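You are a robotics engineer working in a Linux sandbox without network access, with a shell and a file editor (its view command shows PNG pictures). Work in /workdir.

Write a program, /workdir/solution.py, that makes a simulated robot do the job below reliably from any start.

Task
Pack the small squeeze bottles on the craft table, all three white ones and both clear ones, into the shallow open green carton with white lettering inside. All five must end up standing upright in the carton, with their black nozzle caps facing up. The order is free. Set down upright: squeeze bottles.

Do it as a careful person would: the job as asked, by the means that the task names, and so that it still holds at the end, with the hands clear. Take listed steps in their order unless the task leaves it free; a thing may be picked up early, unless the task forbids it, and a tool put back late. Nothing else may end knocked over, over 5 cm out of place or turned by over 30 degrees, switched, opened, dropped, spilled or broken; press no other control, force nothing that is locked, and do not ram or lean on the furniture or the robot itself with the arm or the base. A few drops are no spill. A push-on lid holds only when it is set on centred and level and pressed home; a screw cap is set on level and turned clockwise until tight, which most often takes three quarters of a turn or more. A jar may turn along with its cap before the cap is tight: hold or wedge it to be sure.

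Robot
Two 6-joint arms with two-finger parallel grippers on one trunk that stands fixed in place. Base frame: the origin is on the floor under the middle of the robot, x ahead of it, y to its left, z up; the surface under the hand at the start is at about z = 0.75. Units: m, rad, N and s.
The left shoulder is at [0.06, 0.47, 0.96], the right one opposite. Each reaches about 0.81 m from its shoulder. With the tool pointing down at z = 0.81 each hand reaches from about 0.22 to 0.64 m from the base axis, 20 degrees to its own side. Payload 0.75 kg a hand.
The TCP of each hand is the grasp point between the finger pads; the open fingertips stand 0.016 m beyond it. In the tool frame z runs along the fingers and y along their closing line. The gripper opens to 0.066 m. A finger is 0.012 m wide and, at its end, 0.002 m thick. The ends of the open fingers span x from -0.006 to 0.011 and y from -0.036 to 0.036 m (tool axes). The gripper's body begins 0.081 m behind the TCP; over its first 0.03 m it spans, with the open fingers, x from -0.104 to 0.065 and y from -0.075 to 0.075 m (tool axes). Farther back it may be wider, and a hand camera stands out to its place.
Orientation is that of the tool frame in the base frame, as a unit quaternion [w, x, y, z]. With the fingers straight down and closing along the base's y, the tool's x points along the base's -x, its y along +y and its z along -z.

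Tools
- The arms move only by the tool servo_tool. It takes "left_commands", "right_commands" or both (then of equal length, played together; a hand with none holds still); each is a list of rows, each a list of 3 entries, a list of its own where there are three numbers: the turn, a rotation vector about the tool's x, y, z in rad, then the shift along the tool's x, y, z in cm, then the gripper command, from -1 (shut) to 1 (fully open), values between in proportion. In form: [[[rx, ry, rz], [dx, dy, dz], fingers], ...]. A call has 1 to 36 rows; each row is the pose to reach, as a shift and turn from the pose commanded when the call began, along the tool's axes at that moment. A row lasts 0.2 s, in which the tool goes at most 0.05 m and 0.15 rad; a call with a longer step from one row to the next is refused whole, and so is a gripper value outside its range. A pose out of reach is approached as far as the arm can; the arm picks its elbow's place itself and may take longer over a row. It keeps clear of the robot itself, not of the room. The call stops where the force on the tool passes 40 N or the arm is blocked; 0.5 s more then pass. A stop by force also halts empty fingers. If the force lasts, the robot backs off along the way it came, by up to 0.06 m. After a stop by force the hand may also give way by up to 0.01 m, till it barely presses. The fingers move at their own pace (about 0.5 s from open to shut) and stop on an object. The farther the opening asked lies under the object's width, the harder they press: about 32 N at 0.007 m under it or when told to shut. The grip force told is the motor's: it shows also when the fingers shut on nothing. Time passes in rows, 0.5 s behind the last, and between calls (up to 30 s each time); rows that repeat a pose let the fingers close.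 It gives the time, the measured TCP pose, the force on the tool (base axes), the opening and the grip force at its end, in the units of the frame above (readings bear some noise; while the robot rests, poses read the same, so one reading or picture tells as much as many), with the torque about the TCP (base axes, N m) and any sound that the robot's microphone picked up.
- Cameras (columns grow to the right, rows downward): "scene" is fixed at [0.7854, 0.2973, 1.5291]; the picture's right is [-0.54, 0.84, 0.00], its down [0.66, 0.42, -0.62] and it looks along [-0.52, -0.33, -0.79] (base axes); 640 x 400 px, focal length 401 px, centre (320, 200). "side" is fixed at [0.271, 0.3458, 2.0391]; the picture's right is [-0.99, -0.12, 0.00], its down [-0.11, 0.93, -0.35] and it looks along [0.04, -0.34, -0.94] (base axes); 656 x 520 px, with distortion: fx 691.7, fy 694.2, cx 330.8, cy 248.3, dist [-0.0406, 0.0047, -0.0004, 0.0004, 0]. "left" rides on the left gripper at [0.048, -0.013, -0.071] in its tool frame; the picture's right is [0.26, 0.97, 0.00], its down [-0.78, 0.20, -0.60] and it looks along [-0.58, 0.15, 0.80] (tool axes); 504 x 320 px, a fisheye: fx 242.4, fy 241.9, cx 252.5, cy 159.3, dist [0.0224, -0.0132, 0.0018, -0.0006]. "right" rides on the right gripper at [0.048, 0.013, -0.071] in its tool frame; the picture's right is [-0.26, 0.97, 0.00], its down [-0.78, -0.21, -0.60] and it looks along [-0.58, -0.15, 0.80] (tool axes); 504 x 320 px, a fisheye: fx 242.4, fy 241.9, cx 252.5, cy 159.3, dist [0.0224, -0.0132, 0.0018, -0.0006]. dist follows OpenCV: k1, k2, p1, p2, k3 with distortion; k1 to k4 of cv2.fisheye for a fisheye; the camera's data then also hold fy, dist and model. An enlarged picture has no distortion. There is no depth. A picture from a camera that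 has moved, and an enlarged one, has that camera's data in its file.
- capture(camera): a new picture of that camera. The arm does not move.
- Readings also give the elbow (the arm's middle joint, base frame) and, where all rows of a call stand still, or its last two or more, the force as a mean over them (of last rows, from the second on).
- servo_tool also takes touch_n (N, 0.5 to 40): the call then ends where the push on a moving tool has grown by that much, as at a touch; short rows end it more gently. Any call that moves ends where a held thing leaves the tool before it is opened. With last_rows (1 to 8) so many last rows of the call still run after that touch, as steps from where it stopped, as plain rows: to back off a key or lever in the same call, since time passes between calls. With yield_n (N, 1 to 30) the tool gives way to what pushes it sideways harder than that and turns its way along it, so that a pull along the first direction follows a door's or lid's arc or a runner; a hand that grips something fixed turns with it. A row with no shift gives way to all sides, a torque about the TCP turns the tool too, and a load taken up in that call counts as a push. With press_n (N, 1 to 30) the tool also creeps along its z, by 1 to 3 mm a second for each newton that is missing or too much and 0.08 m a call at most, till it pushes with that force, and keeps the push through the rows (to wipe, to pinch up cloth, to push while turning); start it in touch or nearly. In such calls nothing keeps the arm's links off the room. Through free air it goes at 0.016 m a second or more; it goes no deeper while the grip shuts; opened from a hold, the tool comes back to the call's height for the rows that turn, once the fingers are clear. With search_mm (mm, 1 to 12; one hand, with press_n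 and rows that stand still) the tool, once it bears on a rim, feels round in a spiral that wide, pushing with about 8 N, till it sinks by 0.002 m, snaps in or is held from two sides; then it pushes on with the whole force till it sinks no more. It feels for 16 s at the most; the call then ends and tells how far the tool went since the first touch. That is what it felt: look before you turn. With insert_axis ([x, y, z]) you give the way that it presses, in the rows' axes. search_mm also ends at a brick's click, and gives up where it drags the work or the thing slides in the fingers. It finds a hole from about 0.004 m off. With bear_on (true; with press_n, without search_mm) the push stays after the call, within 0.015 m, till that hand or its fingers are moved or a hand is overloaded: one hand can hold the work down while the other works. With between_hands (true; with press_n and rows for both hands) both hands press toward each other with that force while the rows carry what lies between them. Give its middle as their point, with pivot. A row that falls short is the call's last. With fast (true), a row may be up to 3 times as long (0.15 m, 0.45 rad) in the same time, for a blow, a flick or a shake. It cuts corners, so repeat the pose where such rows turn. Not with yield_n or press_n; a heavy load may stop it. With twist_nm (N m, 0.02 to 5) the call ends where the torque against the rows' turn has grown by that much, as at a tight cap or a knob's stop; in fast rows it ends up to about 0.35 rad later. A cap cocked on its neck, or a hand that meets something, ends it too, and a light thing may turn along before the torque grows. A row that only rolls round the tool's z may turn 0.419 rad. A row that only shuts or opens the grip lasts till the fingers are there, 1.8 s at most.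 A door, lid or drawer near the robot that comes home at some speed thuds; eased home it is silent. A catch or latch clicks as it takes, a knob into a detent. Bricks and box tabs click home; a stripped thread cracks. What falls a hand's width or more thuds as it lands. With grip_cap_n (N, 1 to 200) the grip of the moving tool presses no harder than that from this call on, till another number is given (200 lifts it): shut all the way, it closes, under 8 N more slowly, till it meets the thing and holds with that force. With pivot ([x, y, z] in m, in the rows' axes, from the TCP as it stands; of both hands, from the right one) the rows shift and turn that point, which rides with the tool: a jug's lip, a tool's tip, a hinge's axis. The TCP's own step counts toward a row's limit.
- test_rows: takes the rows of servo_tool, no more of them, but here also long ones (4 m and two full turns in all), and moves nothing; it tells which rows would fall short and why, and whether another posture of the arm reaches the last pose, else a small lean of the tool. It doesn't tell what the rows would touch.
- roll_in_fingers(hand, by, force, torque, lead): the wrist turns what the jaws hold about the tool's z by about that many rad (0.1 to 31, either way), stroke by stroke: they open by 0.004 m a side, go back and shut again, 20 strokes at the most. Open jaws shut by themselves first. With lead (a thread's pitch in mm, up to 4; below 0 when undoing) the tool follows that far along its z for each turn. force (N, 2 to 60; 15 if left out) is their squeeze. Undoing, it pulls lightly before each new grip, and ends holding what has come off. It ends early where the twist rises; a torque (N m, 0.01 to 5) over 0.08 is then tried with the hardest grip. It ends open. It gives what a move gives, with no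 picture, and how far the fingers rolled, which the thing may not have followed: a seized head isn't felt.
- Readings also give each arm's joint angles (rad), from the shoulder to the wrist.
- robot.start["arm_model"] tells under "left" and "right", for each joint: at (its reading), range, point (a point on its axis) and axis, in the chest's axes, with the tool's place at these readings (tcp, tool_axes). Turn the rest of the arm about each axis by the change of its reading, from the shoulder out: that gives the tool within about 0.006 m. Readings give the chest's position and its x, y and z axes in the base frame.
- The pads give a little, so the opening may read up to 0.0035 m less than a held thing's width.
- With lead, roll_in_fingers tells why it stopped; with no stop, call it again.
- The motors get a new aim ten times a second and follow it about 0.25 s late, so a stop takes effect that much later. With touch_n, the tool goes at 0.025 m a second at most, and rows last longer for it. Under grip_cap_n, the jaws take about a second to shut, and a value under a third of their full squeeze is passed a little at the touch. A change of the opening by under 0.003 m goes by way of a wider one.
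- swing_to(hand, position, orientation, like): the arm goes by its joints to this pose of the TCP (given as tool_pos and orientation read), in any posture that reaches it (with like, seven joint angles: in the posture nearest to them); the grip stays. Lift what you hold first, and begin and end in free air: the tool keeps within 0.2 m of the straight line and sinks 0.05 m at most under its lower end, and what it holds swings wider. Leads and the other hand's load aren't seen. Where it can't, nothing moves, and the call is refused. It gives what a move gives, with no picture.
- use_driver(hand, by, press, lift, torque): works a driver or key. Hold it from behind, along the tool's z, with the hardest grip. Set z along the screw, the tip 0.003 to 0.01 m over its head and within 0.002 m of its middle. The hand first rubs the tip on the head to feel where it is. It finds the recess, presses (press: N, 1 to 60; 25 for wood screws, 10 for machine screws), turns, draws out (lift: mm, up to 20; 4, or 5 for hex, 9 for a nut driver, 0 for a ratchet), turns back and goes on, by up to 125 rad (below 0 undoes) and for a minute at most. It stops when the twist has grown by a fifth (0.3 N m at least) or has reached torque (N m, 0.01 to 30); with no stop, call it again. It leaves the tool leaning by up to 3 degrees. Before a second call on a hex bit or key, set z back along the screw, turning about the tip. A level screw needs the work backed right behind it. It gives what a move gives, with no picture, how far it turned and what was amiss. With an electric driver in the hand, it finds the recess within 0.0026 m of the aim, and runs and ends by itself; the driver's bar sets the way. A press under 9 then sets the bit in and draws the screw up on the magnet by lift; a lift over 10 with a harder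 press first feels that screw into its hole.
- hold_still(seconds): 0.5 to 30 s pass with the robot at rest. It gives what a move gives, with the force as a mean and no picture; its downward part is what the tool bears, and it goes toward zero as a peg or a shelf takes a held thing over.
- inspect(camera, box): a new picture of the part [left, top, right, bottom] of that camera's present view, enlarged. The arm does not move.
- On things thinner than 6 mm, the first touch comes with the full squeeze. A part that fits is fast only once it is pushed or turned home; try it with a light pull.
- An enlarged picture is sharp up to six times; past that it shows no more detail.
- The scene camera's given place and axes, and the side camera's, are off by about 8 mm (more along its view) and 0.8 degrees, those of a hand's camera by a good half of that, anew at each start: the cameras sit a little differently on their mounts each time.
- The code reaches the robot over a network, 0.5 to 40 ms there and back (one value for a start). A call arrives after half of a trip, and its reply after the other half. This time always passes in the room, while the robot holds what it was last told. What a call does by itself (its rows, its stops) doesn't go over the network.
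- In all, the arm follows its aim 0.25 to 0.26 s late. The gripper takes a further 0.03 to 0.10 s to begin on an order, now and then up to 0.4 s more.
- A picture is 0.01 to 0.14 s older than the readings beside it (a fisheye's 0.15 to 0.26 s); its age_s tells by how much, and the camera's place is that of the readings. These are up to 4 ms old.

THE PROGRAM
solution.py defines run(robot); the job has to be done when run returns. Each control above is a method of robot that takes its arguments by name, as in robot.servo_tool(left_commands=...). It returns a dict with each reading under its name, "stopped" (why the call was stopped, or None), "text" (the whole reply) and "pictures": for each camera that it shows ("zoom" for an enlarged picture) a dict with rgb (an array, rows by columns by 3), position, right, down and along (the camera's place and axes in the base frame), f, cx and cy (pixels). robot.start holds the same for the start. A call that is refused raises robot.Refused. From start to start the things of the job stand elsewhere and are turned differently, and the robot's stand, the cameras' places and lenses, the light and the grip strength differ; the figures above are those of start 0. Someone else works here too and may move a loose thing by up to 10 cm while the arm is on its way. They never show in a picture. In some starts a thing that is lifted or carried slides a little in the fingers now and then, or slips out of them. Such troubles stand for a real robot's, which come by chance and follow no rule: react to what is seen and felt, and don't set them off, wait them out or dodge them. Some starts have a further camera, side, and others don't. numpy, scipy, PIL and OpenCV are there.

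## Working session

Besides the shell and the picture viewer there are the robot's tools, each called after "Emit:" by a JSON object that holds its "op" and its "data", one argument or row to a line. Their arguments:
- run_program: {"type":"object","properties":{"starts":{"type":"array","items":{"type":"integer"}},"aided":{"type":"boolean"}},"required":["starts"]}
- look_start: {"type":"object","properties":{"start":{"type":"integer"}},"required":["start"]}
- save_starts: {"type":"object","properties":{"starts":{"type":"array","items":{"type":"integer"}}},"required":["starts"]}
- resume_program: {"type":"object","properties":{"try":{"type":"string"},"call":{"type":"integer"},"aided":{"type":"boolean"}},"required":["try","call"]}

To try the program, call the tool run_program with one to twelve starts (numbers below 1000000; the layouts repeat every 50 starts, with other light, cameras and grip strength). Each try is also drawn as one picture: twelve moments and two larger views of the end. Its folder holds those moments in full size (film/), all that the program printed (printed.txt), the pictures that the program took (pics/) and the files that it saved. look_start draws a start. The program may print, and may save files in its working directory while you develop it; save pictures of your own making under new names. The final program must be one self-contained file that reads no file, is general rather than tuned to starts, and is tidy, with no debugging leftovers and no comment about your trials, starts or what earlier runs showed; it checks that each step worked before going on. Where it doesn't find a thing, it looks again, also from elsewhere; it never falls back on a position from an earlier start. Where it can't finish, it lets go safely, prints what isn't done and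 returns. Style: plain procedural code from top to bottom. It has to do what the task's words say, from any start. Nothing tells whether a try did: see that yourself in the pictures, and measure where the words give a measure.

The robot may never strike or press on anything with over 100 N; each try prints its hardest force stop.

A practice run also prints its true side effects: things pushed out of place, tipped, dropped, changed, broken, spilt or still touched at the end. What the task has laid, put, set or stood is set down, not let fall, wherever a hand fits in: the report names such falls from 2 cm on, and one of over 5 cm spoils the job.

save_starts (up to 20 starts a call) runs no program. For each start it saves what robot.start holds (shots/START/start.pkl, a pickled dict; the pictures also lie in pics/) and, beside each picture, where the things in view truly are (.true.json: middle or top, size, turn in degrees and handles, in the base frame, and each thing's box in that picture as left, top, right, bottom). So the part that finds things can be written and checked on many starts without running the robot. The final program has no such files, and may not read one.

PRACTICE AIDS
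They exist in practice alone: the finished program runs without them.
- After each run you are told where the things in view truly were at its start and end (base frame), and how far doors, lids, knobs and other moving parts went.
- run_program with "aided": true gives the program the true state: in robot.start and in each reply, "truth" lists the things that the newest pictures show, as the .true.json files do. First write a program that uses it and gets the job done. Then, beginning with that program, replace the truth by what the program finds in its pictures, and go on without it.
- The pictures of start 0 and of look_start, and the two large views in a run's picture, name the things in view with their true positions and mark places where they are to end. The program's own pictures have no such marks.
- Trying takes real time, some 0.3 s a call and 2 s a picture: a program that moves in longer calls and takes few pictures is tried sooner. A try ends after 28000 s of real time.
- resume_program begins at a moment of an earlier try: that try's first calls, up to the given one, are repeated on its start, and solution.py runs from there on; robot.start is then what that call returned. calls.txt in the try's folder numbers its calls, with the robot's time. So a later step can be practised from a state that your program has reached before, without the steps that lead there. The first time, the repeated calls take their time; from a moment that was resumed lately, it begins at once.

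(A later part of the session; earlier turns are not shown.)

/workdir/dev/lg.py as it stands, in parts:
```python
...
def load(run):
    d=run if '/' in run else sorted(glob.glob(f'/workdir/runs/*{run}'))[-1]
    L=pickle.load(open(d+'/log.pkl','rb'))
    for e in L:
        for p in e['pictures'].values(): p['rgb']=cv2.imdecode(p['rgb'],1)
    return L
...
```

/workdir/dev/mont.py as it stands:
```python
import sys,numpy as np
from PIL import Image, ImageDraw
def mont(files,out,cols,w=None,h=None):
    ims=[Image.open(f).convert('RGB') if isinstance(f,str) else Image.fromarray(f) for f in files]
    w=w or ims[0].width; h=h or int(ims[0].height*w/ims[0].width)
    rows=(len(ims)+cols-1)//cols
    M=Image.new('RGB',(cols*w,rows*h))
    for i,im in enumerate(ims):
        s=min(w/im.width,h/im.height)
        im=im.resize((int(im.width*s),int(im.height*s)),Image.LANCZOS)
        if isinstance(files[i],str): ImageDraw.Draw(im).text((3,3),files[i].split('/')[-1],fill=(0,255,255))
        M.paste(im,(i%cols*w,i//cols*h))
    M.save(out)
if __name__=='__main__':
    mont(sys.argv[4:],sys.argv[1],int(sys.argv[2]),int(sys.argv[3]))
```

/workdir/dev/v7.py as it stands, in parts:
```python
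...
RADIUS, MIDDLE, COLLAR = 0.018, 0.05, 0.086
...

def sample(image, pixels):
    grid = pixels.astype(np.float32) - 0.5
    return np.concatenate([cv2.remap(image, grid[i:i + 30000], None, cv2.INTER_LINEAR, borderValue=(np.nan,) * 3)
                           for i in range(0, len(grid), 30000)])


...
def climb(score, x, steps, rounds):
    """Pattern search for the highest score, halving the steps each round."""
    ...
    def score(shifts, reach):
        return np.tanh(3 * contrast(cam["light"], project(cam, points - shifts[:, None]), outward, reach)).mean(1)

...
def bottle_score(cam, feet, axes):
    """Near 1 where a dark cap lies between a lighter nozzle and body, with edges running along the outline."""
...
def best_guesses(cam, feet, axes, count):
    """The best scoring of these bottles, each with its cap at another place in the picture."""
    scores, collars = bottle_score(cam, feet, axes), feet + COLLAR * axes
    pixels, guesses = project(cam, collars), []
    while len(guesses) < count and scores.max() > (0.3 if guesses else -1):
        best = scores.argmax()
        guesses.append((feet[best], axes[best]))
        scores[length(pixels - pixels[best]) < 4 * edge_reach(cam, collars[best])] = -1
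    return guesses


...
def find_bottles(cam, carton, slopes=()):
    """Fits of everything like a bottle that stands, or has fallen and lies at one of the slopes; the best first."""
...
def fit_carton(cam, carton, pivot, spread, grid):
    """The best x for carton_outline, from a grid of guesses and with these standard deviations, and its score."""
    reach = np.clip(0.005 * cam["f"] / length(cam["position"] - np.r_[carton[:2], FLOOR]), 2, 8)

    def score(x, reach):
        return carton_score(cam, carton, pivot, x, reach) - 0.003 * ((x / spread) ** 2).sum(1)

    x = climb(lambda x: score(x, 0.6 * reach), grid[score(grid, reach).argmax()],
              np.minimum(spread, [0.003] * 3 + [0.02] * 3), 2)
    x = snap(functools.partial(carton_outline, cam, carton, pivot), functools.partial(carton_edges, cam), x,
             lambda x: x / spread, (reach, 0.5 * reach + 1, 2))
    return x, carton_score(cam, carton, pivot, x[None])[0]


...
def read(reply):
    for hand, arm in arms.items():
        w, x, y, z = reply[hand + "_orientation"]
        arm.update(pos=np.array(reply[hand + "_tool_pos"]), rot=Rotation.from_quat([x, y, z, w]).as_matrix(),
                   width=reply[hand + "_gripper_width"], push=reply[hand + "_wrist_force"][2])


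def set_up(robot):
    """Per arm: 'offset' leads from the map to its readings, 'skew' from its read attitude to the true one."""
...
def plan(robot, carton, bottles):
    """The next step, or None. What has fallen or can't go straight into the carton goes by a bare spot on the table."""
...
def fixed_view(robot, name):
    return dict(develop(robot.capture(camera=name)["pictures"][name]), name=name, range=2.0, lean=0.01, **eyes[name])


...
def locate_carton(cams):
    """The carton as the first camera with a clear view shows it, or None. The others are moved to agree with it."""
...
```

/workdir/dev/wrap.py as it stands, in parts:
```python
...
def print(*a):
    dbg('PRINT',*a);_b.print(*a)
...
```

View /workdir/runs/024_start25/film.png

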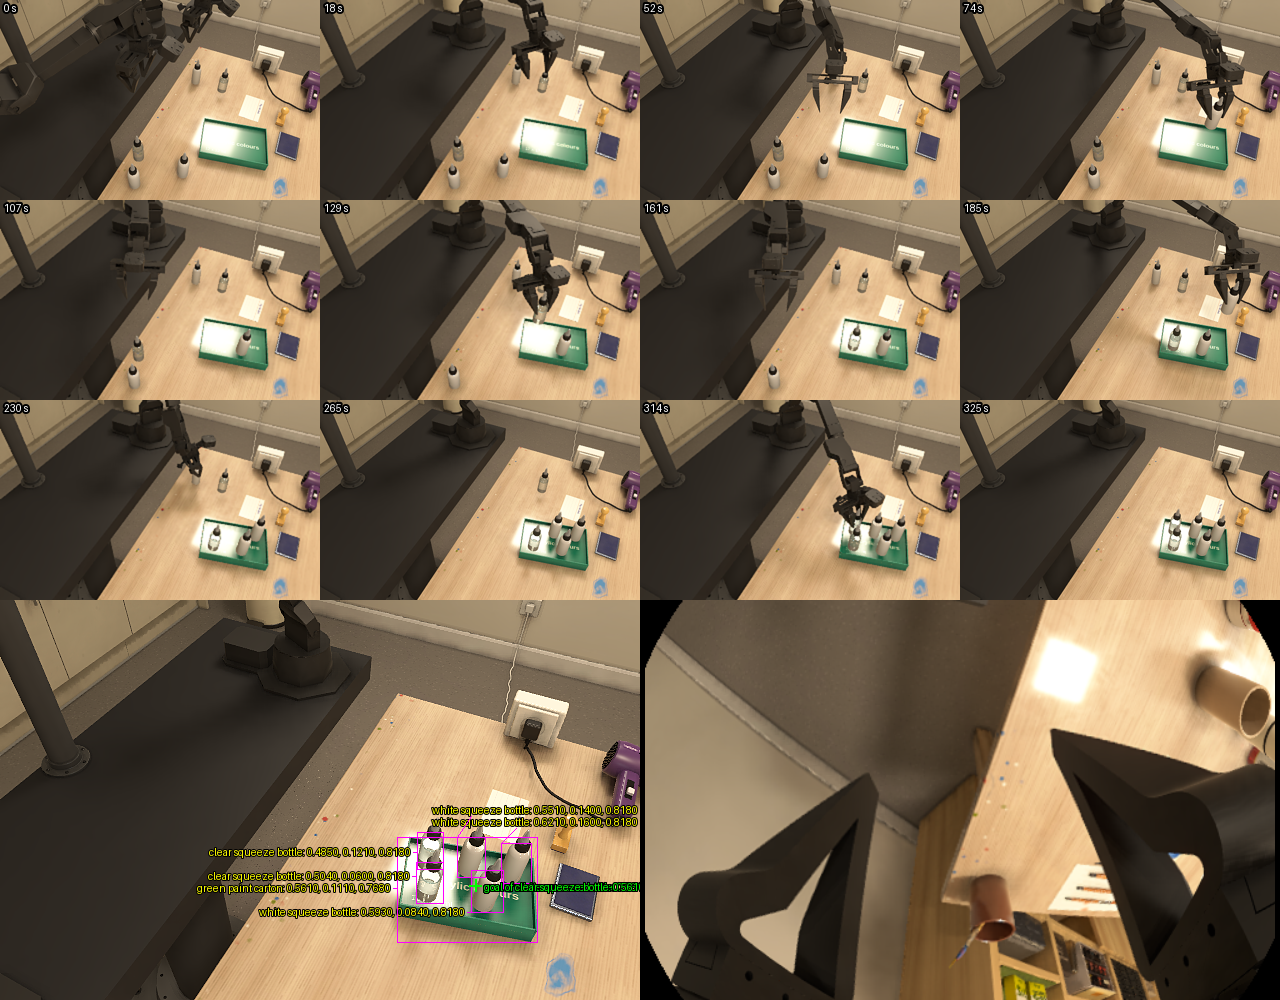

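Emit:
{"op": "run_program", "data": {
  "starts": [26,27,28,29,30,31,32,33]
}}

```text
start 26: the program ran to its end; ended at 436 s after 272 calls; force stops 0; side effects: none; picture: runs/025_start26/film.png
truly, at the start (base frame, m): white squeeze bottle middle [0.434, -0.248, 0.794], turned 3.0 degrees; green paint carton middle [0.604, -0.058, 0.768], turned -78.0 degrees; clear squeeze bottle middle [0.416, 0.046, 0.794], turned 63.0 degrees; white squeeze bottle middle [0.357, -0.278, 0.794], turned -158.0 degrees; white squeeze bottle middle [0.306, 0.164, 0.794], turned -21.0 degrees; clear squeeze bottle middle [0.461, -0.079, 0.794], turned -147.0 degrees; nozzle cap middle [0.357, -0.278, 0.85], turned -158.0 degrees; nozzle cap middle [0.434, -0.248, 0.85], turned 3.0 degrees; nozzle cap middle [0.306, 0.164, 0.85], turned -21.0 degrees; nozzle cap middle [0.416, 0.046, 0.85], turned 63.0 degrees; nozzle cap middle [0.461, -0.079, 0.85], turned -147.0 degrees; spare palette middle [0.555, -0.315, 0.756], turned 180.0 degrees; dial middle [0.5, -0.47, 0.798], turned to 0.0 degrees (shut 0.0, open 355.0); kitchen timer middle [0.5, -0.47, 0.767], turned -90.0 degrees; bottle cap middle [0.673, -0.464, 0.945], turned 170.0 degrees
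truly, at the end (base frame, m): white squeeze bottle middle [0.577, -0.134, 0.818], turned 60.0 degrees; green paint carton middle [0.604, -0.058, 0.768], turned -78.0 degrees; clear squeeze bottle middle [0.645, -0.117, 0.818], turned 10.0 degrees; white squeeze bottle middle [0.567, -0.062, 0.818], turned -96.0 degrees; white squeeze bottle middle [0.563, -0.003, 0.818], turned 47.0 degrees; clear squeeze bottle middle [0.624, -0.039, 0.818], turned -102.0 degrees; stoneware jar middle [0.505, -0.62, 0.802], turned 180.0 degrees
truly, parts that move: dial turns from 0 (shut) to 355 (open) degrees: 0 at the start, 0 to 0 on the way, 0 at the end; dryer switch slides from 0 (shut) to 12 (open) mm: -0 at the start, -0 to -0 on the way, -0 at the end
All 5 bottles stand upright in the carton.

start 27: the program ran to its end; ended at 362 s after 246 calls; force stops 0; side effects: none; picture: runs/025_start27/film.png
truly, at the start (base frame, m): white squeeze bottle middle [0.484, -0.097, 0.794], turned 4.0 degrees; green paint carton middle [0.471, 0.084, 0.768], turned 0.0 degrees; clear squeeze bottle middle [0.569, 0.284, 0.794], turned -111.0 degrees; white squeeze bottle middle [0.3, -0.129, 0.794], turned 140.0 degrees; white squeeze bottle middle [0.324, 0.339, 0.794], turned 44.0 degrees; clear squeeze bottle middle [0.268, -0.023, 0.794], turned 18.0 degrees; nozzle cap middle [0.268, -0.023, 0.85], turned 18.0 degrees; nozzle cap middle [0.3, -0.129, 0.85], turned 140.0 degrees; nozzle cap middle [0.324, 0.339, 0.85], turned 44.0 degrees; nozzle cap middle [0.484, -0.097, 0.85], turned 4.0 degrees; nozzle cap middle [0.569, 0.284, 0.85], turned -111.0 degrees; work card middle [0.53, 0.37, 0.75], turned -90.0 degrees; spare palette middle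 [0.555, -0.215, 0.756], turned 180.0 degrees
truly, at the end (base frame, m): white squeeze bottle middle [0.406, 0.056, 0.818], turned 66.0 degrees; green paint carton middle [0.472, 0.083, 0.768], turned 0.0 degrees; clear squeeze bottle middle [0.474, 0.112, 0.818], turned -121.0 degrees; white squeeze bottle middle [0.543, 0.115, 0.818], turned 156.0 degrees; white squeeze bottle middle [0.412, 0.112, 0.818], turned 1.0 degrees; clear squeeze bottle middle [0.495, 0.049, 0.818], turned 9.0 degrees; used round brush middle [0.259, -1.001, 0.841], turned -180.0 degrees; used filbert brush middle [0.262, -1.019, 0.836], turned 180.0 degrees; hair dryer plug middle [0.525, 0.6, 0.802], turned 0.0 degrees; brown brush pot middle [0.28, -1.01, 0.802], turned 180.0 degrees; stoneware jar middle [0.505, -0.52, 0.802], turned 180.0 degrees
truly, parts that move: dial turns from 0 (shut) to 355 (open) degrees: 0 at the start, 0 to 0 on the way, 0 at the end; dryer switch slides from 0 (shut) to 12 (open) mm: -0 at the start, -0 to -0 on the way, -0 at the end
All 5 bottles stand upright in the carton.

start 28: the program ran to its end; ended at 336 s after 252 calls; force stops 0; side effects: none; picture: runs/025_start28/film.png
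truly, at the start (base frame, m): white squeeze bottle middle [0.595, -0.032, 0.794], turned 108.0 degrees; green paint carton middle [0.492, 0.131, 0.768], turned -104.0 degrees; clear squeeze bottle middle [0.337, 0.256, 0.794], turned -92.0 degrees; white squeeze bottle middle [0.349, -0.188, 0.794], turned -175.0 degrees; white squeeze bottle middle [0.277, 0.186, 0.794], turned 133.0 degrees; clear squeeze bottle middle [0.263, -0.072, 0.794], turned -165.0 degrees; nozzle cap middle [0.337, 0.256, 0.85], turned -92.0 degrees; nozzle cap middle [0.277, 0.186, 0.85], turned 133.0 degrees; stoneware jar middle [0.505, -0.52, 0.802], turned -180.0 degrees; mug lid middle [0.633, -0.526, 0.88], turned -180.0 degrees; small painted cloth middle [0.585, -0.762, 0.751], its own corners [[0.725, -0.705, 0.75], [0.48, -0.653, 0.751], [0.445, -0.819, 0.75], [0.69, -0.871, 0.75]], 100% lying open; nozzle cap middle [0.263, -0.072, 0.85], turned -165.0 degrees; used round brush middle [0.26, -1.001, 0.841], turned -180.0 degrees; work card middle [0.53, 0.37, 0.75], turned -90.0 degrees; blue brush middle [0.549, -0.895, 0.753], turned 7.0 degrees; white travel mug middle [0.633, -0.526, 0.813], turned -180.0 degrees
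truly, at the end (base frame, m): white squeeze bottle middle [0.515, 0.08, 0.818], turned 119.0 degrees; green paint carton middle [0.493, 0.131, 0.768], turned -104.0 degrees; clear squeeze bottle middle [0.467, 0.131, 0.818], turned -30.0 degrees; white squeeze bottle middle [0.451, 0.076, 0.818], turned 120.0 degrees; white squeeze bottle middle [0.482, 0.203, 0.818], turned 92.0 degrees; clear squeeze bottle middle [0.532, 0.143, 0.818], turned -132.0 degrees; used round brush middle [0.26, -1.001, 0.841], turned -180.0 degrees; used filbert brush middle [0.262, -1.019, 0.836], turned 180.0 degrees; hair dryer plug middle [0.525, 0.6, 0.802], turned 0.0 degrees; brown brush pot middle [0.28, -1.01, 0.802], turned 180.0 degrees
truly, parts that move: dial turns from 0 (shut) to 355 (open) degrees: 0 at the start, 0 to 0 on the way, 0 at the end; dryer switch slides from 0 (shut) to 12 (open) mm: -0 at the start, -0 to -0 on the way, -0 at the end
All 5 bottles stand upright in the carton.

start 29: the program ran to its end; ended at 474 s after 277 calls; force stops 0; side effects: none; picture: runs/025_start29/film.png
truly, at the start (base frame, m): white squeeze bottle middle [0.518, -0.133, 0.794], turned 7.0 degrees; green paint carton middle [0.462, 0.024, 0.768], turned -169.0 degrees; clear squeeze bottle middle [0.589, 0.172, 0.794], turned 72.0 degrees; white squeeze bottle middle [0.37, -0.279, 0.794], turned 105.0 degrees; white squeeze bottle middle [0.235, 0.276, 0.794], turned -159.0 degrees; clear squeeze bottle middle [0.302, 0.01, 0.794], turned -129.0 degrees; nozzle cap middle [0.235, 0.276, 0.85], turned -159.0 degrees; stoneware jar middle [0.505, -0.62, 0.802], turned 180.0 degrees; nozzle cap middle [0.302, 0.01, 0.85], turned -129.0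 degrees; mug lid middle [0.633, -0.626, 0.88], turned 180.0 degrees; dial middle [0.5, -0.47, 0.798], turned to 0.0 degrees (shut 0.0, open 355.0); white travel mug middle [0.633, -0.626, 0.813], turned 180.0 degrees; nozzle cap middle [0.589, 0.172, 0.85], turned 72.0 degrees; kitchen timer middle [0.5, -0.47, 0.767], turned -90.0 degrees; small painted cloth middle [0.585, -0.862, 0.751], its own corners [[0.725, -0.805, 0.75], [0.479, -0.753, 0.751], [0.445, -0.919, 0.75], [0.69, -0.971, 0.75]], 100% lying open; bottle cap middle [0.723, -0.673, 0.959], turned 168.0 degrees
truly, at the end (base frame, m): white squeeze bottle middle [0.502, 0.0, 0.818], turned 49.0 degrees; green paint carton middle [0.463, 0.024, 0.768], turned -169.0 degrees; clear squeeze bottle middle [0.529, 0.064, 0.818], turned 59.0 degrees; white squeeze bottle middle [0.403, -0.02, 0.818], turned -150.0 degrees; white squeeze bottle middle [0.386, 0.043, 0.818], turned 6.0 degrees; clear squeeze bottle middle [0.458, 0.053, 0.818], turned -98.0 degrees; stoneware jar middle [0.505, -0.62, 0.802], turned 180.0 degrees
truly, parts that move: dial turns from 0 (shut) to 355 (open) degrees: 0 at the start, 0 to 0 on the way, 0 at the end; dryer switch slides from 0 (shut) to 12 (open) mm: -0 at the start, -0 to -0 on the way, -0 at the end
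All 5 bottles stand upright in the carton.

start 30: the program ran to its end; ended at 416 s after 278 calls; force stops 0; side effects: none; picture: runs/025_start30/film.png
truly, at the start (base frame, m): white squeeze bottle middle [0.429, -0.22, 0.794], turned -32.0 degrees; green paint carton middle [0.39, 0.17, 0.768], turned -10.0 degrees; clear squeeze bottle middle [0.349, 0.336, 0.794], turned -119.0 degrees; white squeeze bottle middle [0.23, -0.082, 0.794], turned 121.0 degrees; white squeeze bottle middle [0.438, 0.374, 0.794], turned 96.0 degrees; clear squeeze bottle middle [0.355, -0.13, 0.794], turned -170.0 degrees; nozzle cap middle [0.438, 0.374, 0.85], turned 96.0 degrees; nozzle cap middle [0.349, 0.336, 0.85], turned -119.0 degrees; nozzle cap middle [0.355, -0.13, 0.85], turned -170.0 degrees; nozzle cap middle [0.23, -0.082, 0.85], turned 121.0 degrees; work card middle [0.53, 0.37, 0.75], turned -90.0 degrees; nozzle cap middle [0.429, -0.22, 0.85], turned -32.0 degrees; rubber stamp middle [0.64, 0.35, 0.786], turned -90.0 degrees; hair dryer cord middle [0.604, 0.49, 0.769]; hair dryer plug middle [0.525, 0.6, 0.802], turned 0.0 degrees; blue ink pad middle [0.682, 0.245, 0.756], turned -90.0 degrees
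truly, at the end (base frame, m): white squeeze bottle middle [0.317, 0.144, 0.818], turned 77.0 degrees; green paint carton middle [0.392, 0.169, 0.768], turned -10.0 degrees; clear squeeze bottle middle [0.331, 0.214, 0.818], turned -147.0 degrees; white squeeze bottle middle [0.456, 0.125, 0.818], turned -166.0 degrees; white squeeze bottle middle [0.425, 0.199, 0.818], turned 88.0 degrees; clear squeeze bottle middle [0.486, 0.197, 0.818], turned 176.0 degrees; used round brush middle [0.259, -1.001, 0.841], turned -180.0 degrees; used filbert brush middle [0.262, -1.019, 0.836], turned 180.0 degrees; hair dryer plug middle [0.525, 0.6, 0.802], turned 0.0 degrees; brown brush pot middle [0.28, -1.01, 0.802], turned 180.0 degrees
truly, parts that move: dryer switch slides from 0 (shut) to 12 (open) mm: -0 at the start, -0 to -0 on the way, -0 at the end; dial turns from 0 (shut) to 355 (open) degrees: 0 at the start, 0 to 0 on the way, 0 at the end
All 5 bottles stand upright in the carton.

start 31: the program did not end by itself; ended at 164 s after 90 calls; force stops 0; side effects: medium tipped; picture: runs/025_start31/film.png
truly, at the start (base frame, m): white squeeze bottle middle [0.297, -0.008, 0.794], turned -30.0 degrees; green paint carton middle [0.463, 0.046, 0.768], turned -119.0 degrees; clear squeeze bottle middle [0.51, 0.279, 0.794], turned 142.0 degrees; white squeeze bottle middle [0.292, -0.24, 0.794], turned 8.0 degrees; white squeeze bottle middle [0.315, 0.402, 0.794], turned -73.0 degrees; clear squeeze bottle middle [0.269, 0.078, 0.794], turned -93.0 degrees; nozzle cap middle [0.297, -0.008, 0.85], turned -30.0 degrees; nozzle cap middle [0.269, 0.078, 0.85], turned -93.0 degrees; nozzle cap middle [0.51, 0.279, 0.85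], turned 142.0 degrees; nozzle cap middle [0.315, 0.402, 0.85], turned -73.0 degrees; nozzle cap middle [0.292, -0.24, 0.85], turned 8.0 degrees; spare palette middle [0.505, -0.215, 0.756], turned 180.0 degrees; work card middle [0.48, 0.37, 0.75], turned -90.0 degrees; rubber stamp middle [0.59, 0.35, 0.786], turned -90.0 degrees; blue ink pad middle [0.632, 0.245, 0.756], turned -90.0 degrees; dial middle [0.45, -0.37, 0.798], turned to 0.0 degrees (shut 0.0, open 355.0)
truly, at the end (base frame, m): white squeeze bottle middle [0.297, -0.008, 0.794], turned -30.0 degrees; green paint carton middle [0.463, 0.046, 0.768], turned -119.0 degrees; clear squeeze bottle middle [0.51, 0.279, 0.794], turned 142.0 degrees; white squeeze bottle middle [0.292, -0.24, 0.794], turned 8.0 degrees; white squeeze bottle middle [0.38, 0.252, 0.767], turned 1.0 degrees; clear squeeze bottle middle [0.269, 0.078, 0.794], turned -93.0 degrees; hair dryer plug middle [0.475, 0.6, 0.802], turned 0.0 degrees; used round brush middle [0.209, -1.001, 0.841], turned -180.0 degrees; used flat brush middle [0.205, -1.01, 0.846], turned 180.0 degrees; stoneware jar middle [0.455, -0.52, 0.802], turned 180.0 degrees; used filbert brush middle [0.212, -1.019, 0.836], turned 180.0 degrees; brown brush pot middle [0.23, -1.01, 0.802], turned 180.0 degrees
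truly, parts that move: dial turns from 0 (shut) to 355 (open) degrees: 0 at the start, 0 to 0 on the way, 0 at the end; dryer switch slides from 0 (shut) to 12 (open) mm: -0 at the start, -0 to -0 on the way, -0 at the end; dryer fan turns from 0 (shut) to 360 (open) degrees: -0.1 at the start, -0.1 to -0.1 on the way, -0.1 at the end

start 32: the program ran to its end; ended at 511 s after 318 calls; force stops 0; side effects: none; picture: runs/025_start32/film.png
truly, at the start (base frame, m): white squeeze bottle middle [0.479, -0.173, 0.794], turned 118.0 degrees; green paint carton middle [0.448, -0.013, 0.768], turned -169.0 degrees; clear squeeze bottle middle [0.461, 0.135, 0.794], turned 83.0 degrees; white squeeze bottle middle [0.275, -0.238, 0.794], turned -44.0 degrees; white squeeze bottle middle [0.388, 0.119, 0.794], turned -128.0 degrees; clear squeeze bottle middle [0.247, -0.131, 0.794], turned 72.0 degrees; nozzle cap middle [0.388, 0.119, 0.85], turned -128.0 degrees; nozzle cap middle [0.461, 0.135, 0.85], turned 83.0 degrees; nozzle cap middle [0.275, -0.238, 0.85], turned -44.0 degrees; nozzle cap middle [0.247, -0.131, 0.85], turned 72.0 degrees; nozzle cap middle [0.479, -0.173, 0.85], turned 118.0 degrees; work card middle [0.48, 0.27, 0.75], turned -90.0 degrees; spare palette middle [0.505, -0.315, 0.756], turned 180.0 degrees; rubber stamp middle [0.59, 0.25, 0.786], turned -90.0 degrees; dial middle [0.45, -0.47, 0.798], turned to 0.0 degrees (shut 0.0, open 355.0); bottle cap middle [0.623, -0.464, 0.945], turned 170.0 degrees
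truly, at the end (base frame, m): white squeeze bottle middle [0.466, -0.042, 0.818], turned 99.0 degrees; green paint carton middle [0.45, -0.012, 0.768], turned -169.0 degrees; clear squeeze bottle middle [0.469, 0.022, 0.818], turned 42.0 degrees; white squeeze bottle middle [0.53, -0.03, 0.818], turned -105.0 degrees; white squeeze bottle middle [0.375, 0.004, 0.818], turned -120.0 degrees; clear squeeze bottle middle [0.394, -0.057, 0.818], turned 94.0 degrees; used round brush middle [0.209, -1.101, 0.841], turned -180.0 degrees; stoneware jar middle [0.455, -0.62, 0.802], turned 180.0 degrees; brown brush pot middle [0.23, -1.11, 0.802], turned 180.0 degrees; small painted cloth middle [0.535, -0.862, 0.751], its own corners [[0.675, -0.805, 0.75], [0.429, -0.753, 0.751], [0.395, -0.919, 0.75], [0.64, -0.971, 0.75]], 100% lying open; mug lid middle [0.583, -0.626, 0.88], turned 180.0 degrees; blue brush middle [0.499, -0.995, 0.753], turned 7.0 degrees; broad brown brush middle [0.5, -1.034, 0.756], turned 0.0 degrees; hair dryer plug middle [0.475, 0.5, 0.802], turned 0.0 degrees; bottle cap middle [0.673, -0.673, 0.959], turned 168.0 degrees; white travel mug middle [0.583, -0.626, 0.813], turned 180.0 degrees
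truly, parts that move: dial turns from 0 (shut) to 355 (open) degrees: 0 at the start, 0 to 0 on the way, 0 at the end; dryer fan turns from 0 (shut) to 360 (open) degrees: -0.1 at the start, -0.1 to -0.1 on the way, -0.1 at the end; dryer switch slides from 0 (shut) to 12 (open) mm: -0 at the start, -0 to -0 on the way, -0 at the end
All 5 bottles stand upright in the carton.

start 33: the program ran to its end; ended at 2283 s after 1439 calls; force stops 0; side effects: none; picture: runs/025_start33/film.png
truly, at the start (base frame, m): white squeeze bottle middle [0.473, -0.058, 0.794], turned 140.0 degrees; green paint carton middle [0.469, 0.073, 0.768], turned 5.0 degrees; clear squeeze bottle middle [0.555, 0.271, 0.794], turned 151.0 degrees; white squeeze bottle middle [0.308, -0.122, 0.794], turned -135.0 degrees; white squeeze bottle middle [0.394, 0.328, 0.794], turned -99.0 degrees; clear squeeze bottle middle [0.281, 0.113, 0.794], turned -86.0 degrees; nozzle cap middle [0.308, -0.122, 0.85], turned -135.0 degrees; nozzle cap middle [0.394, 0.328, 0.85], turned -99.0 degrees; nozzle cap middle [0.281, 0.113, 0.85], turned -86.0 degrees; nozzle cap middle [0.473, -0.058, 0.85], turned 140.0 degrees; nozzle cap middle [0.555, 0.271, 0.85], turned 151.0 degrees; work card middle [0.53, 0.37, 0.75], turned -90.0 degrees; rubber stamp middle [0.64, 0.35, 0.786], turned -90.0 degrees
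truly, at the end (base frame, m): white squeeze bottle middle [0.473, -0.058, 0.794], turned 140.0 degrees; green paint carton middle [0.471, 0.071, 0.768], turned 4.0 degrees; clear squeeze bottle middle [0.344, 0.23, 0.794], turned -142.0 degrees; white squeeze bottle middle [0.548, 0.041, 0.818], turned -114.0 degrees; white squeeze bottle middle [0.478, 0.036, 0.818], turned 31.0 degrees; clear squeeze bottle middle [0.297, -0.01, 0.794], turned 81.0 degrees; used round brush middle [0.259, -1.001, 0.841], turned -180.0 degrees; used filbert brush middle [0.262, -1.019, 0.836], turned 180.0 degrees; brown brush pot middle [0.28, -1.01, 0.802], turned 180.0 degrees; hair dryer plug middle [0.525, 0.6, 0.802], turned 0.0 degrees
truly, parts that move: dial turns from 0 (shut) to 355 (open) degrees: 0 at the start, 0 to 0 on the way, 0 at the end; dryer switch slides from 0 (shut) to 12 (open) mm: -0 at the start, -0 to -0 on the way, -0 at the end
Not done: 2 of 5 bottles stand in the carton; 3 stand outside it, 0 lie on their side and 0 were not seen.
```

```bash
cd /workdir; cat runs/025_start31/printed.txt; tail -25 runs/025_start31/calls.txt; ls runs/025_start31 runs/025_start31/pics | tr '\n' ' '; echo; ls runs/025_start33/pics | wc -l
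```

```text
66 125.5 s hold_still
67 125.6 s capture
68 131.8 s servo_tool
69 132.8 s hold_still
70 132.9 s capture
71 136.2 s servo_tool
72 136.2 s capture
73 139.9 s servo_tool
74 139.9 s capture
75 142.0 s hold_still
76 142.1 s capture
77 145.9 s servo_tool
78 146.8 s servo_tool
79 147.8 s servo_tool
80 148.7 s servo_tool
81 149.7 s servo_tool
82 150.6 s servo_tool
83 151.5 s servo_tool
84 153.1 s servo_tool
85 156.2 s servo_tool
86 157.3 s servo_tool
87 161.5 s servo_tool
88 164.2 s servo_tool
89 164.2 s capture
90 164.3 s capture
runs/025_start31: calls.txt film film.png pics printed.txt solution.py  runs/025_start31/pics: 000_left.json 000_left.png 000_right.json 000_right.png 000_scene.json 000_scene.png 000_side.json 000_side.png 008_scene.json 008_scene.png 009_side.json 009_side.png 015_left.json 015_left.png 026_right.json 026_right.png 036_scene.json 036_scene.png 038_left.json 038_left.png 041_left.json 041_left.png 045_left.json 045_left.png 048_left.json 048_left.png 056_scene.json 056_scene.png 057_side.json 057_side.png 058_scene.json 058_scene.png 064_scene.json 064_scene.png 066_left.json 066_left.png 069_left.json 069_left.png 073_left.json 073_left.png 076_left.json 076_left.png 081_left.json 081_left.png 085_left.json 085_left.png 087_scene.json 087_scene.png 089_scene.json 089_scene.png 091_left.json 091_left.png 106_scene.json 106_scene.png 107_side.json 107_side.png 
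922
```

View /workdir/runs/025_start31/film.png

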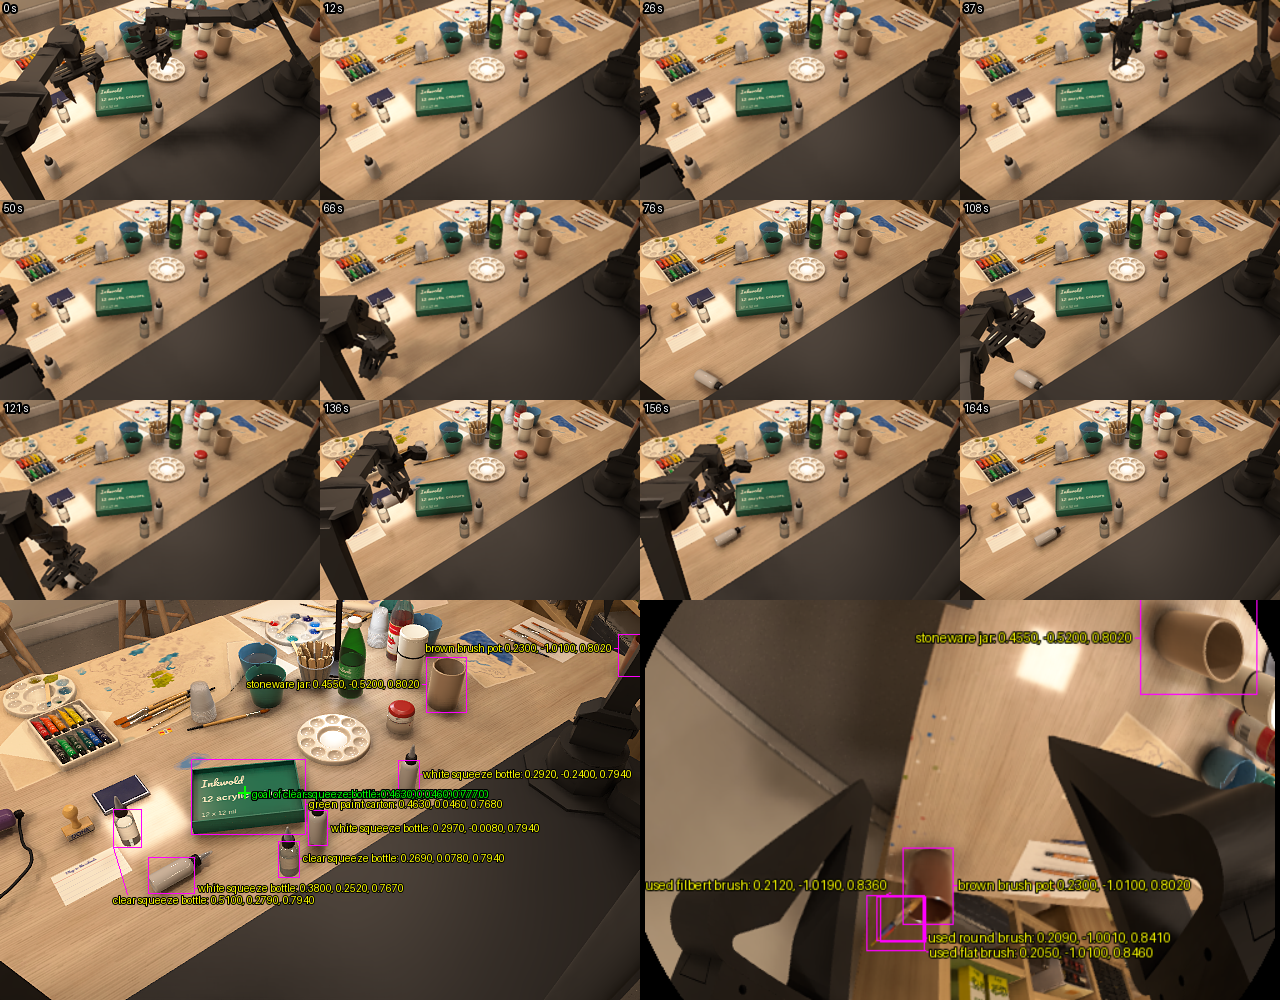

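View /workdir/runs/025_start33/film.png

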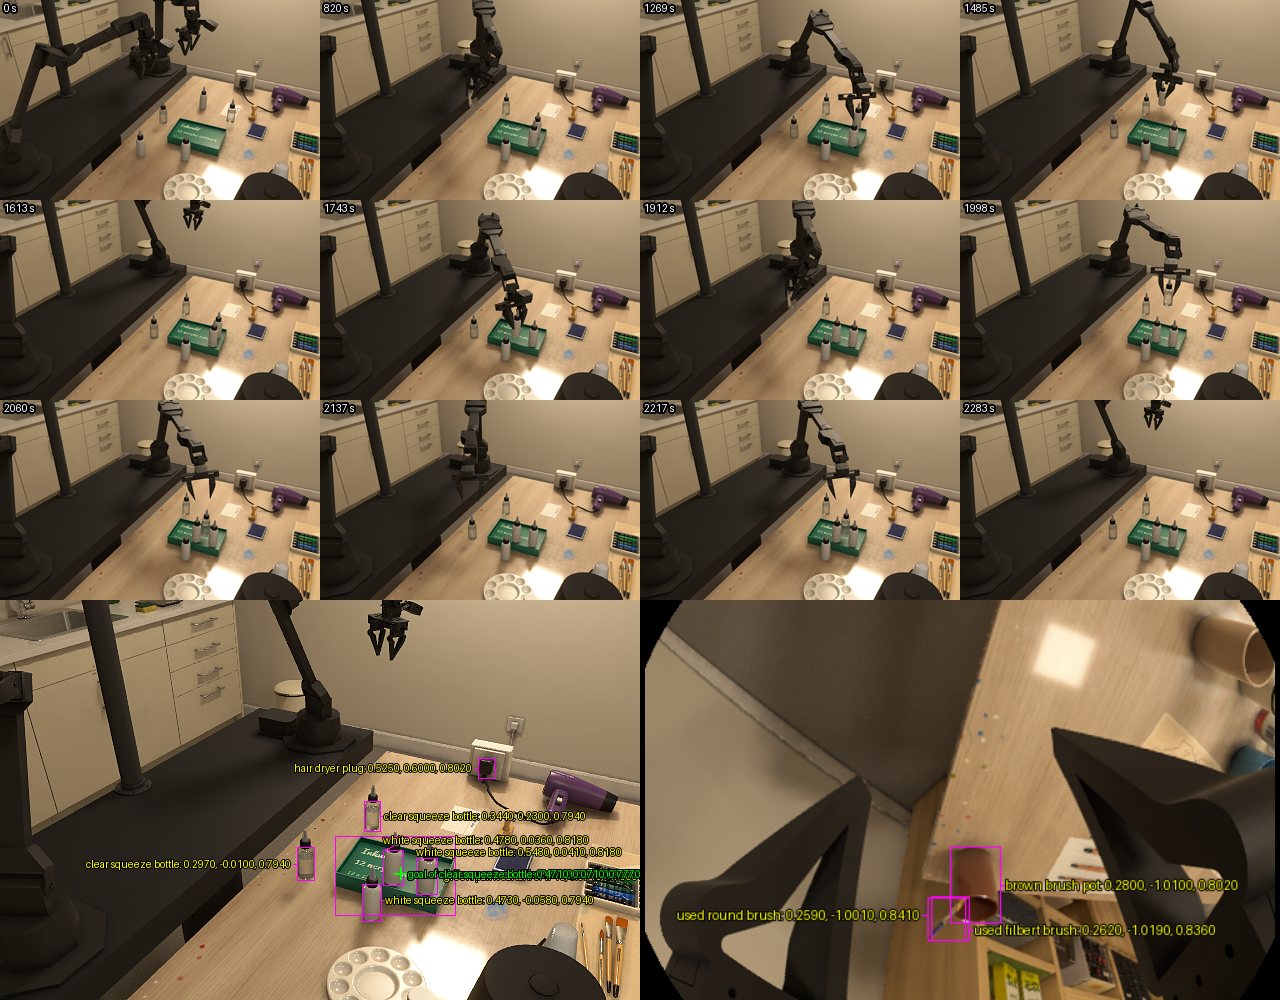

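```bash
cd /workdir && cat runs/025_start31/pics/106_scene.json; echo; cat > dev/pic.py <<'E'
import json,numpy as np
from PIL import Image
def pic(path):
    j=json.load(open(path+'.json'));j['rgb']=np.array(Image.open(path+'.png').convert('RGB'))
    for k in ('position','right','down','along'): j[k]=np.array(j[k])
    return j
E
head -c 600 runs/025_start31/pics/000_left.json; free -m
```

```text
{"position": [-0.2264, 0.3925, 1.5645], "right": [-0.6139, -0.7893, 0.0], "down": [-0.5763, 0.4483, -0.6833], "along": [0.5394, -0.4195, -0.7301], "f": 549.5, "cx": 320.0, "cy": 200.0, "age_s": 0.05}
{"position": [0.3034, 0.2133, 1.0705], "right": [-0.2541, 0.9672, 0.0083], "down": [0.7808, 0.2001, 0.5919], "along": [0.5708, 0.1568, -0.806], "f": 242.4, "cx": 252.5, "cy": 159.3, "fy": 241.9, "dist": [0.0224, -0.0132, 0.0018, -0.0006], "model": "fisheye", "age_s": 0.227}               total        used        free      shared  buff/cache   available
Mem:            3984         346        3623          13         247        3638
Swap:              0           0           0
```

Emit:
{"op": "save_starts", "data": {
  "starts": [31,33,30]
}}

```text
shots/31: start.pkl, pics/000_scene.true.json, pics/000_right.true.json, pics/000_left.true.json, pics/000_side.true.json
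shots/33: start.pkl, pics/000_scene.true.json, pics/000_right.true.json, pics/000_left.true.json, pics/000_side.true.json
shots/30: start.pkl, pics/000_scene.true.json, pics/000_right.true.json, pics/000_left.true.json, pics/000_side.true.json
```

```bash
cd /workdir && cat > t51.py <<'E'
import sys,pickle,types,time,resource;sys.path.insert(0,'dev')
import numpy as np
from pic import pic
np.set_printoptions(precision=3,suppress=True,linewidth=220)
V=types.ModuleType('v');exec(open(sys.argv[1]).read(),V.__dict__)
V.dbg=lambda *a:print('   ',*a)
n,run=sys.argv[2],sys.argv[3];P=dict(x.split('_')[::-1] for x in sys.argv[4:])
class R:
    start=pickle.load(open(f'shots/{n}/start.pkl','rb'));Refused=KeyError
    def capture(camera): return dict(pictures={camera:pic(f'runs/{run}_start{n}/pics/{P[camera]}_{camera}')})
    def test_rows(**k): return dict(text='')
V.set_up(R)
mem=lambda:resource.getrusage(resource.RUSAGE_SELF).ru_maxrss//1024
t=time.time();cams=[V.fixed_view(R,k) for k in P];c=V.locate_carton(cams);print(time.time()-t,mem())
for cam in cams[::-1]:
    t=time.time();F=V.find_bottles(cam,c,V.SLOPES);print(cam['name'],time.time()-t,mem())
    for b,s in F[:7]: print('   ',np.r_[b],'%.2f'%s)
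B=[b for b,s in F[:5]]
t=time.time();step=V.plan(R,c,B);print(step,time.time()-t,mem())
E
timeout 500 python t51.py dev/v7.py 31 025 106_scene 107_side
```

```text
    carton scene [0.462 0.043 1.058] 0.8394875526428223 side [0.464 0.049 1.069] 0.8065230250358582
0.584317684173584 157
side 15.912026166915894 1100
    [0.27  0.076 0.75  0.    0.    1.   ] 0.91
    [0.512 0.274 0.75  0.    0.    1.   ] 0.87
    [ 0.378  0.293  0.768  0.03  -1.    -0.004] 0.86
    [ 0.297 -0.011  0.75   0.     0.     1.   ] 0.85
    [ 0.289 -0.241  0.75   0.     0.     1.   ] 0.80
    [ 0.789  0.38   0.768  0.004 -1.     0.005] 0.61
    [ 0.848  0.294  0.76  -0.524 -0.01   0.852] 0.52
scene 17.273046731948853 1766
    [0.272 0.074 0.75  0.    0.    1.   ] 0.83
    [ 0.38   0.29   0.767  0.034 -0.999 -0.014] 0.80
    [ 0.291 -0.236  0.75   0.     0.     1.   ] 0.80
    [0.513 0.271 0.75  0.    0.    1.   ] 0.78
    [ 0.299 -0.009  0.75   0.     0.     1.   ] 0.76
    [ 0.699 -0.58   0.768 -0.7    0.714 -0.003] 0.52
    [ 0.269  0.018  0.768  0.724 -0.689  0.005] 0.52
    aside 7.630451084143013 left (0.05, 0.06) [ 0.38   0.29   0.767  0.034 -0.999 -0.014] take [ 0.382  0.231  0.771 -1.537  0.003 -0.451] goal [0.28 0.18 0.75 0.   0.   1.  ] put [-2.231  0.     1.134]
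{'hand': 'left', 'bottle': (array([0.38 , 0.29 , 0.767]), array([ 0.034, -0.999, -0.014])), 'take': array([ 0.382,  0.231,  0.771, -1.537,  0.003, -0.451]), 'pinch': (0.05, 0.06), 'goal': (array([0.28, 0.18, 0.75]), array([0., 0., 1.])), 'put': array([ 0.279,  0.179,  0.806, -2.231,  0.   ,  1.134])} 0.19393634796142578 1766
```

```bash
cd /workdir && cp dev/v7.py dev/v8.py && python - <<'E'
p='dev/v8.py';s=open(p).read()
def rep(a,b):
    global s
    assert s.count(a)==1,(s.count(a),a);s=s.replace(a,b)
rep('''    scores, collars = bottle_score(cam, feet, axes), feet + COLLAR * axes
''','''    scores, collars = in_batches(functools.partial(bottle_score, cam), feet, axes), feet + COLLAR * axes
''')
rep('''def sample(image, pixels):
    grid = pixels.astype(np.float32) - 0.5
    return np.concatenate([cv2.remap(image, grid[i:i + 30000], None, cv2.INTER_LINEAR, borderValue=(np.nan,) * 3)
                           for i in range(0, len(grid), 30000)])
''','''def in_batches(function, *arrays):
    """Applies a function to a thousand rows at a time, to spare memory."""
    return np.concatenate([function(*(array[i:i + 1000] for array in arrays)) for i in range(0, len(arrays[0]), 1000)])


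def sample(image, pixels):
    return in_batches(lambda grid: cv2.remap(image, grid, None, cv2.INTER_LINEAR, borderValue=(np.nan,) * 3),
                      pixels.astype(np.float32) - 0.5)
''')
rep('''    x = climb(lambda x: score(x, 0.6 * reach), grid[score(grid, reach).argmax()],
''','''    x = climb(lambda x: score(x, 0.6 * reach), grid[in_batches(lambda x: score(x, reach), grid).argmax()],
''')
open(p,'w').write(s)
E
timeout 500 python t51.py dev/v8.py 31 025 106_scene 107_side | cut -c1-150 | grep -v "^    \["; ls runs/025_start33/pics | grep -E "scene.png|side.png|zoom.png" | head -40 | tr '\n' ' ';  ls runs/025_start33/pics | sort -n | grep -E "scene.png|side.png|zoom.png" | tail -20 | tr '\n' ' '
```

```text
    carton scene [0.462 0.043 1.058] 0.8394875526428223 side [0.464 0.049 1.069] 0.8065230250358582
0.6124885082244873 157
side 13.81046462059021 206
scene 14.339964866638184 211
    aside 7.630451084143013 left (0.05, 0.06) [ 0.38   0.29   0.767  0.034 -0.999 -0.014] take [ 0.382  0.231  0.771 -1.537  0.003 -0.451] goal [0.28 
{'hand': 'left', 'bottle': (array([0.38 , 0.29 , 0.767]), array([ 0.034, -0.999, -0.014])), 'take': array([ 0.382,  0.231,  0.771, -1.537,  0.003, -0.
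000_scene.png 000_side.png 007_scene.png 008_side.png 009_zoom.png 032_scene.png 038_scene.png 064_scene.png 066_scene.png 083_scene.png 084_side.png 085_zoom.png 092_scene.png 1012_scene.png 1013_side.png 1014_zoom.png 1015_zoom.png 1020_scene.png 1041_scene.png 1043_scene.png 1057_scene.png 1058_side.png 1059_zoom.png 1060_zoom.png 1061_zoom.png 1062_scene.png 1067_scene.png 1073_scene.png 1074_side.png 1075_zoom.png 1076_zoom.png 1077_zoom.png 1078_scene.png 1083_scene.png 1105_scene.png 1107_scene.png 1121_scene.png 1122_side.png 1123_zoom.png 1124_zoom.png 1371_zoom.png 1372_zoom.png 1373_zoom.png 1378_scene.png 1400_scene.png 1402_scene.png 1416_scene.png 1417_side.png 1418_zoom.png 1419_zoom.png 1420_zoom.png 1421_scene.png 1426_scene.png 1451_scene.png 1453_scene.png 1467_scene.png 1468_side.png 1469_zoom.png 1470_zoom.png 1471_zoom.png 
```

```bash
cd /workdir && for p in "007_scene 008_side" "083_scene 084_side" "1467_scene 1468_side"; do timeout 500 python t51.py dev/v8.py 33 025 $p | cut -c1-210; done; python dev/mont.py m.png 2 640 runs/025_start33/pics/{007_scene,1467_scene,009_zoom,1471_zoom}.png
```

```text
    carton scene [0.455 0.081 0.094] 0.7850262522697449 side [0.47  0.083 0.082] 0.9154796600341797
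0.6645114421844482 157
side 11.438503980636597 199
    [ 0.462 -0.051  0.75   0.     0.     1.   ] 0.90
    [0.538 0.281 0.75  0.    0.    1.   ] 0.90
    [0.265 0.118 0.75  0.    0.    1.   ] 0.87
    [ 0.297 -0.118  0.75   0.     0.     1.   ] 0.86
    [0.375 0.337 0.75  0.    0.    1.   ] 0.81
    [ 0.24   0.121  0.758  0.478 -0.064  0.876] 0.40
    [ 0.367  0.094  0.793  0.098 -0.96   0.263] 0.38
scene 12.920378684997559 207
    [0.266 0.12  0.75  0.    0.    1.   ] 0.86
    [ 0.298 -0.118  0.75   0.     0.     1.   ] 0.85
    [ 0.529  0.326  0.757  0.093 -0.441  0.893] 0.77
    [0.376 0.341 0.75  0.    0.    1.   ] 0.77
    [ 0.461 -0.051  0.75   0.     0.     1.   ] 0.67
    [ 0.709  0.632  0.77   0.067 -0.997 -0.032] 0.49
    [0.821 0.201 0.75  0.    0.    1.   ] 0.49
    aside 4.59095002855458 left (0.05, 0.06) [ 0.529  0.326  0.757  0.093 -0.441  0.893] take [ 0.534  0.301  0.815 -1.119  0.121  0.333] goal [0.33 0.24 0.75 0.   0.   1.  ] put [ 0.08  -0.     0.785]
{'hand': 'left', 'bottle': (array([0.529, 0.326, 0.757]), array([ 0.093, -0.441,  0.893])), 'take': array([ 0.534,  0.301,  0.815, -1.119,  0.121,  0.333]), 'pinch': (0.05, 0.06), 'goal': (array([0.33, 0.24, 0.
    carton scene [0.455 0.08  0.092] 0.7828534245491028 side [0.47  0.083 0.082] 0.9128403663635254
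0.6321280002593994 157
side 11.36150598526001 199
    [ 0.461 -0.051  0.75   0.     0.     1.   ] 0.91
    [0.265 0.118 0.75  0.    0.    1.   ] 0.88
    [0.327 0.237 0.75  0.    0.    1.   ] 0.87
    [ 0.296 -0.118  0.75   0.     0.     1.   ] 0.86
    [0.375 0.336 0.75  0.    0.    1.   ] 0.82
    [ 0.367  0.094  0.793  0.088 -0.96   0.265] 0.38
    [ 0.62   0.41   0.768  0.038 -0.999  0.001] 0.36
scene 13.18502426147461 205
    [0.267 0.12  0.75  0.    0.    1.   ] 0.86
    [ 0.298 -0.119  0.75   0.     0.     1.   ] 0.85
    [0.327 0.241 0.75  0.    0.    1.   ] 0.82
    [0.377 0.341 0.75  0.    0.    1.   ] 0.78
    [ 0.461 -0.051  0.75   0.     0.     1.   ] 0.65
    [ 0.709  0.632  0.77   0.068 -0.997 -0.029] 0.50
    [0.82  0.201 0.75  0.    0.    1.   ] 0.49
    plan 4.674169237253141 left [ 0.298 -0.121  0.808 -1.449  0.     0.628] [ 0.528  0.052  0.832 -0.99   0.     0.628]
{'hand': 'left', 'bottle': (array([ 0.298, -0.119,  0.75 ]), array([0., 0., 1.])), 'take': array([ 0.298, -0.121,  0.808, -1.449,  0.   ,  0.628]), 'pinch': (0.05, 0.06), 'goal': (array([0.527, 0.054, 0.774]), 
    carton scene [0.458 0.079 0.087] 0.7252891659736633 side [0.472 0.081 0.075] 0.8880054354667664
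0.637657880783081 157
side 11.73879098892212 199
    [0.465 0.044 0.774 0.    0.    1.   ] 0.94
    [0.535 0.05  0.774 0.    0.    1.   ] 0.94
    [ 0.461 -0.05   0.75   0.     0.     1.   ] 0.92
    [ 0.284 -0.004  0.75   0.     0.     1.   ] 0.89
    [0.327 0.237 0.75  0.    0.    1.   ] 0.87
    [ 0.446  0.101  0.793  0.251 -0.968 -0.012] 0.47
    [ 0.524  0.109  0.792  0.183 -0.983 -0.005] 0.41
scene 13.068072319030762 205
    [ 0.284 -0.004  0.75   0.     0.     1.   ] 0.84
    [0.327 0.241 0.75  0.    0.    1.   ] 0.83
    [ 0.46  -0.051  0.75   0.     0.     1.   ] 0.67
    [0.534 0.049 0.774 0.    0.    1.   ] 0.60
    [0.464 0.043 0.774 0.    0.    1.   ] 0.56
    [0.82  0.201 0.75  0.    0.    1.   ] 0.49
    [ 0.708  0.631  0.77   0.078 -0.996 -0.038] 0.48
    plan 1.941156465652639 left [ 0.286 -0.006  0.808 -1.128  0.     0.349] [ 0.501  0.113  0.833 -1.201  0.     0.349]
{'hand': 'left', 'bottle': (array([ 0.284, -0.004,  0.75 ]), array([0., 0., 1.])), 'take': array([ 0.286, -0.006,  0.808, -1.128,  0.   ,  0.349]), 'pinch': (0.05, 0.06), 'goal': (array([0.5  , 0.116, 0.774]), 
```

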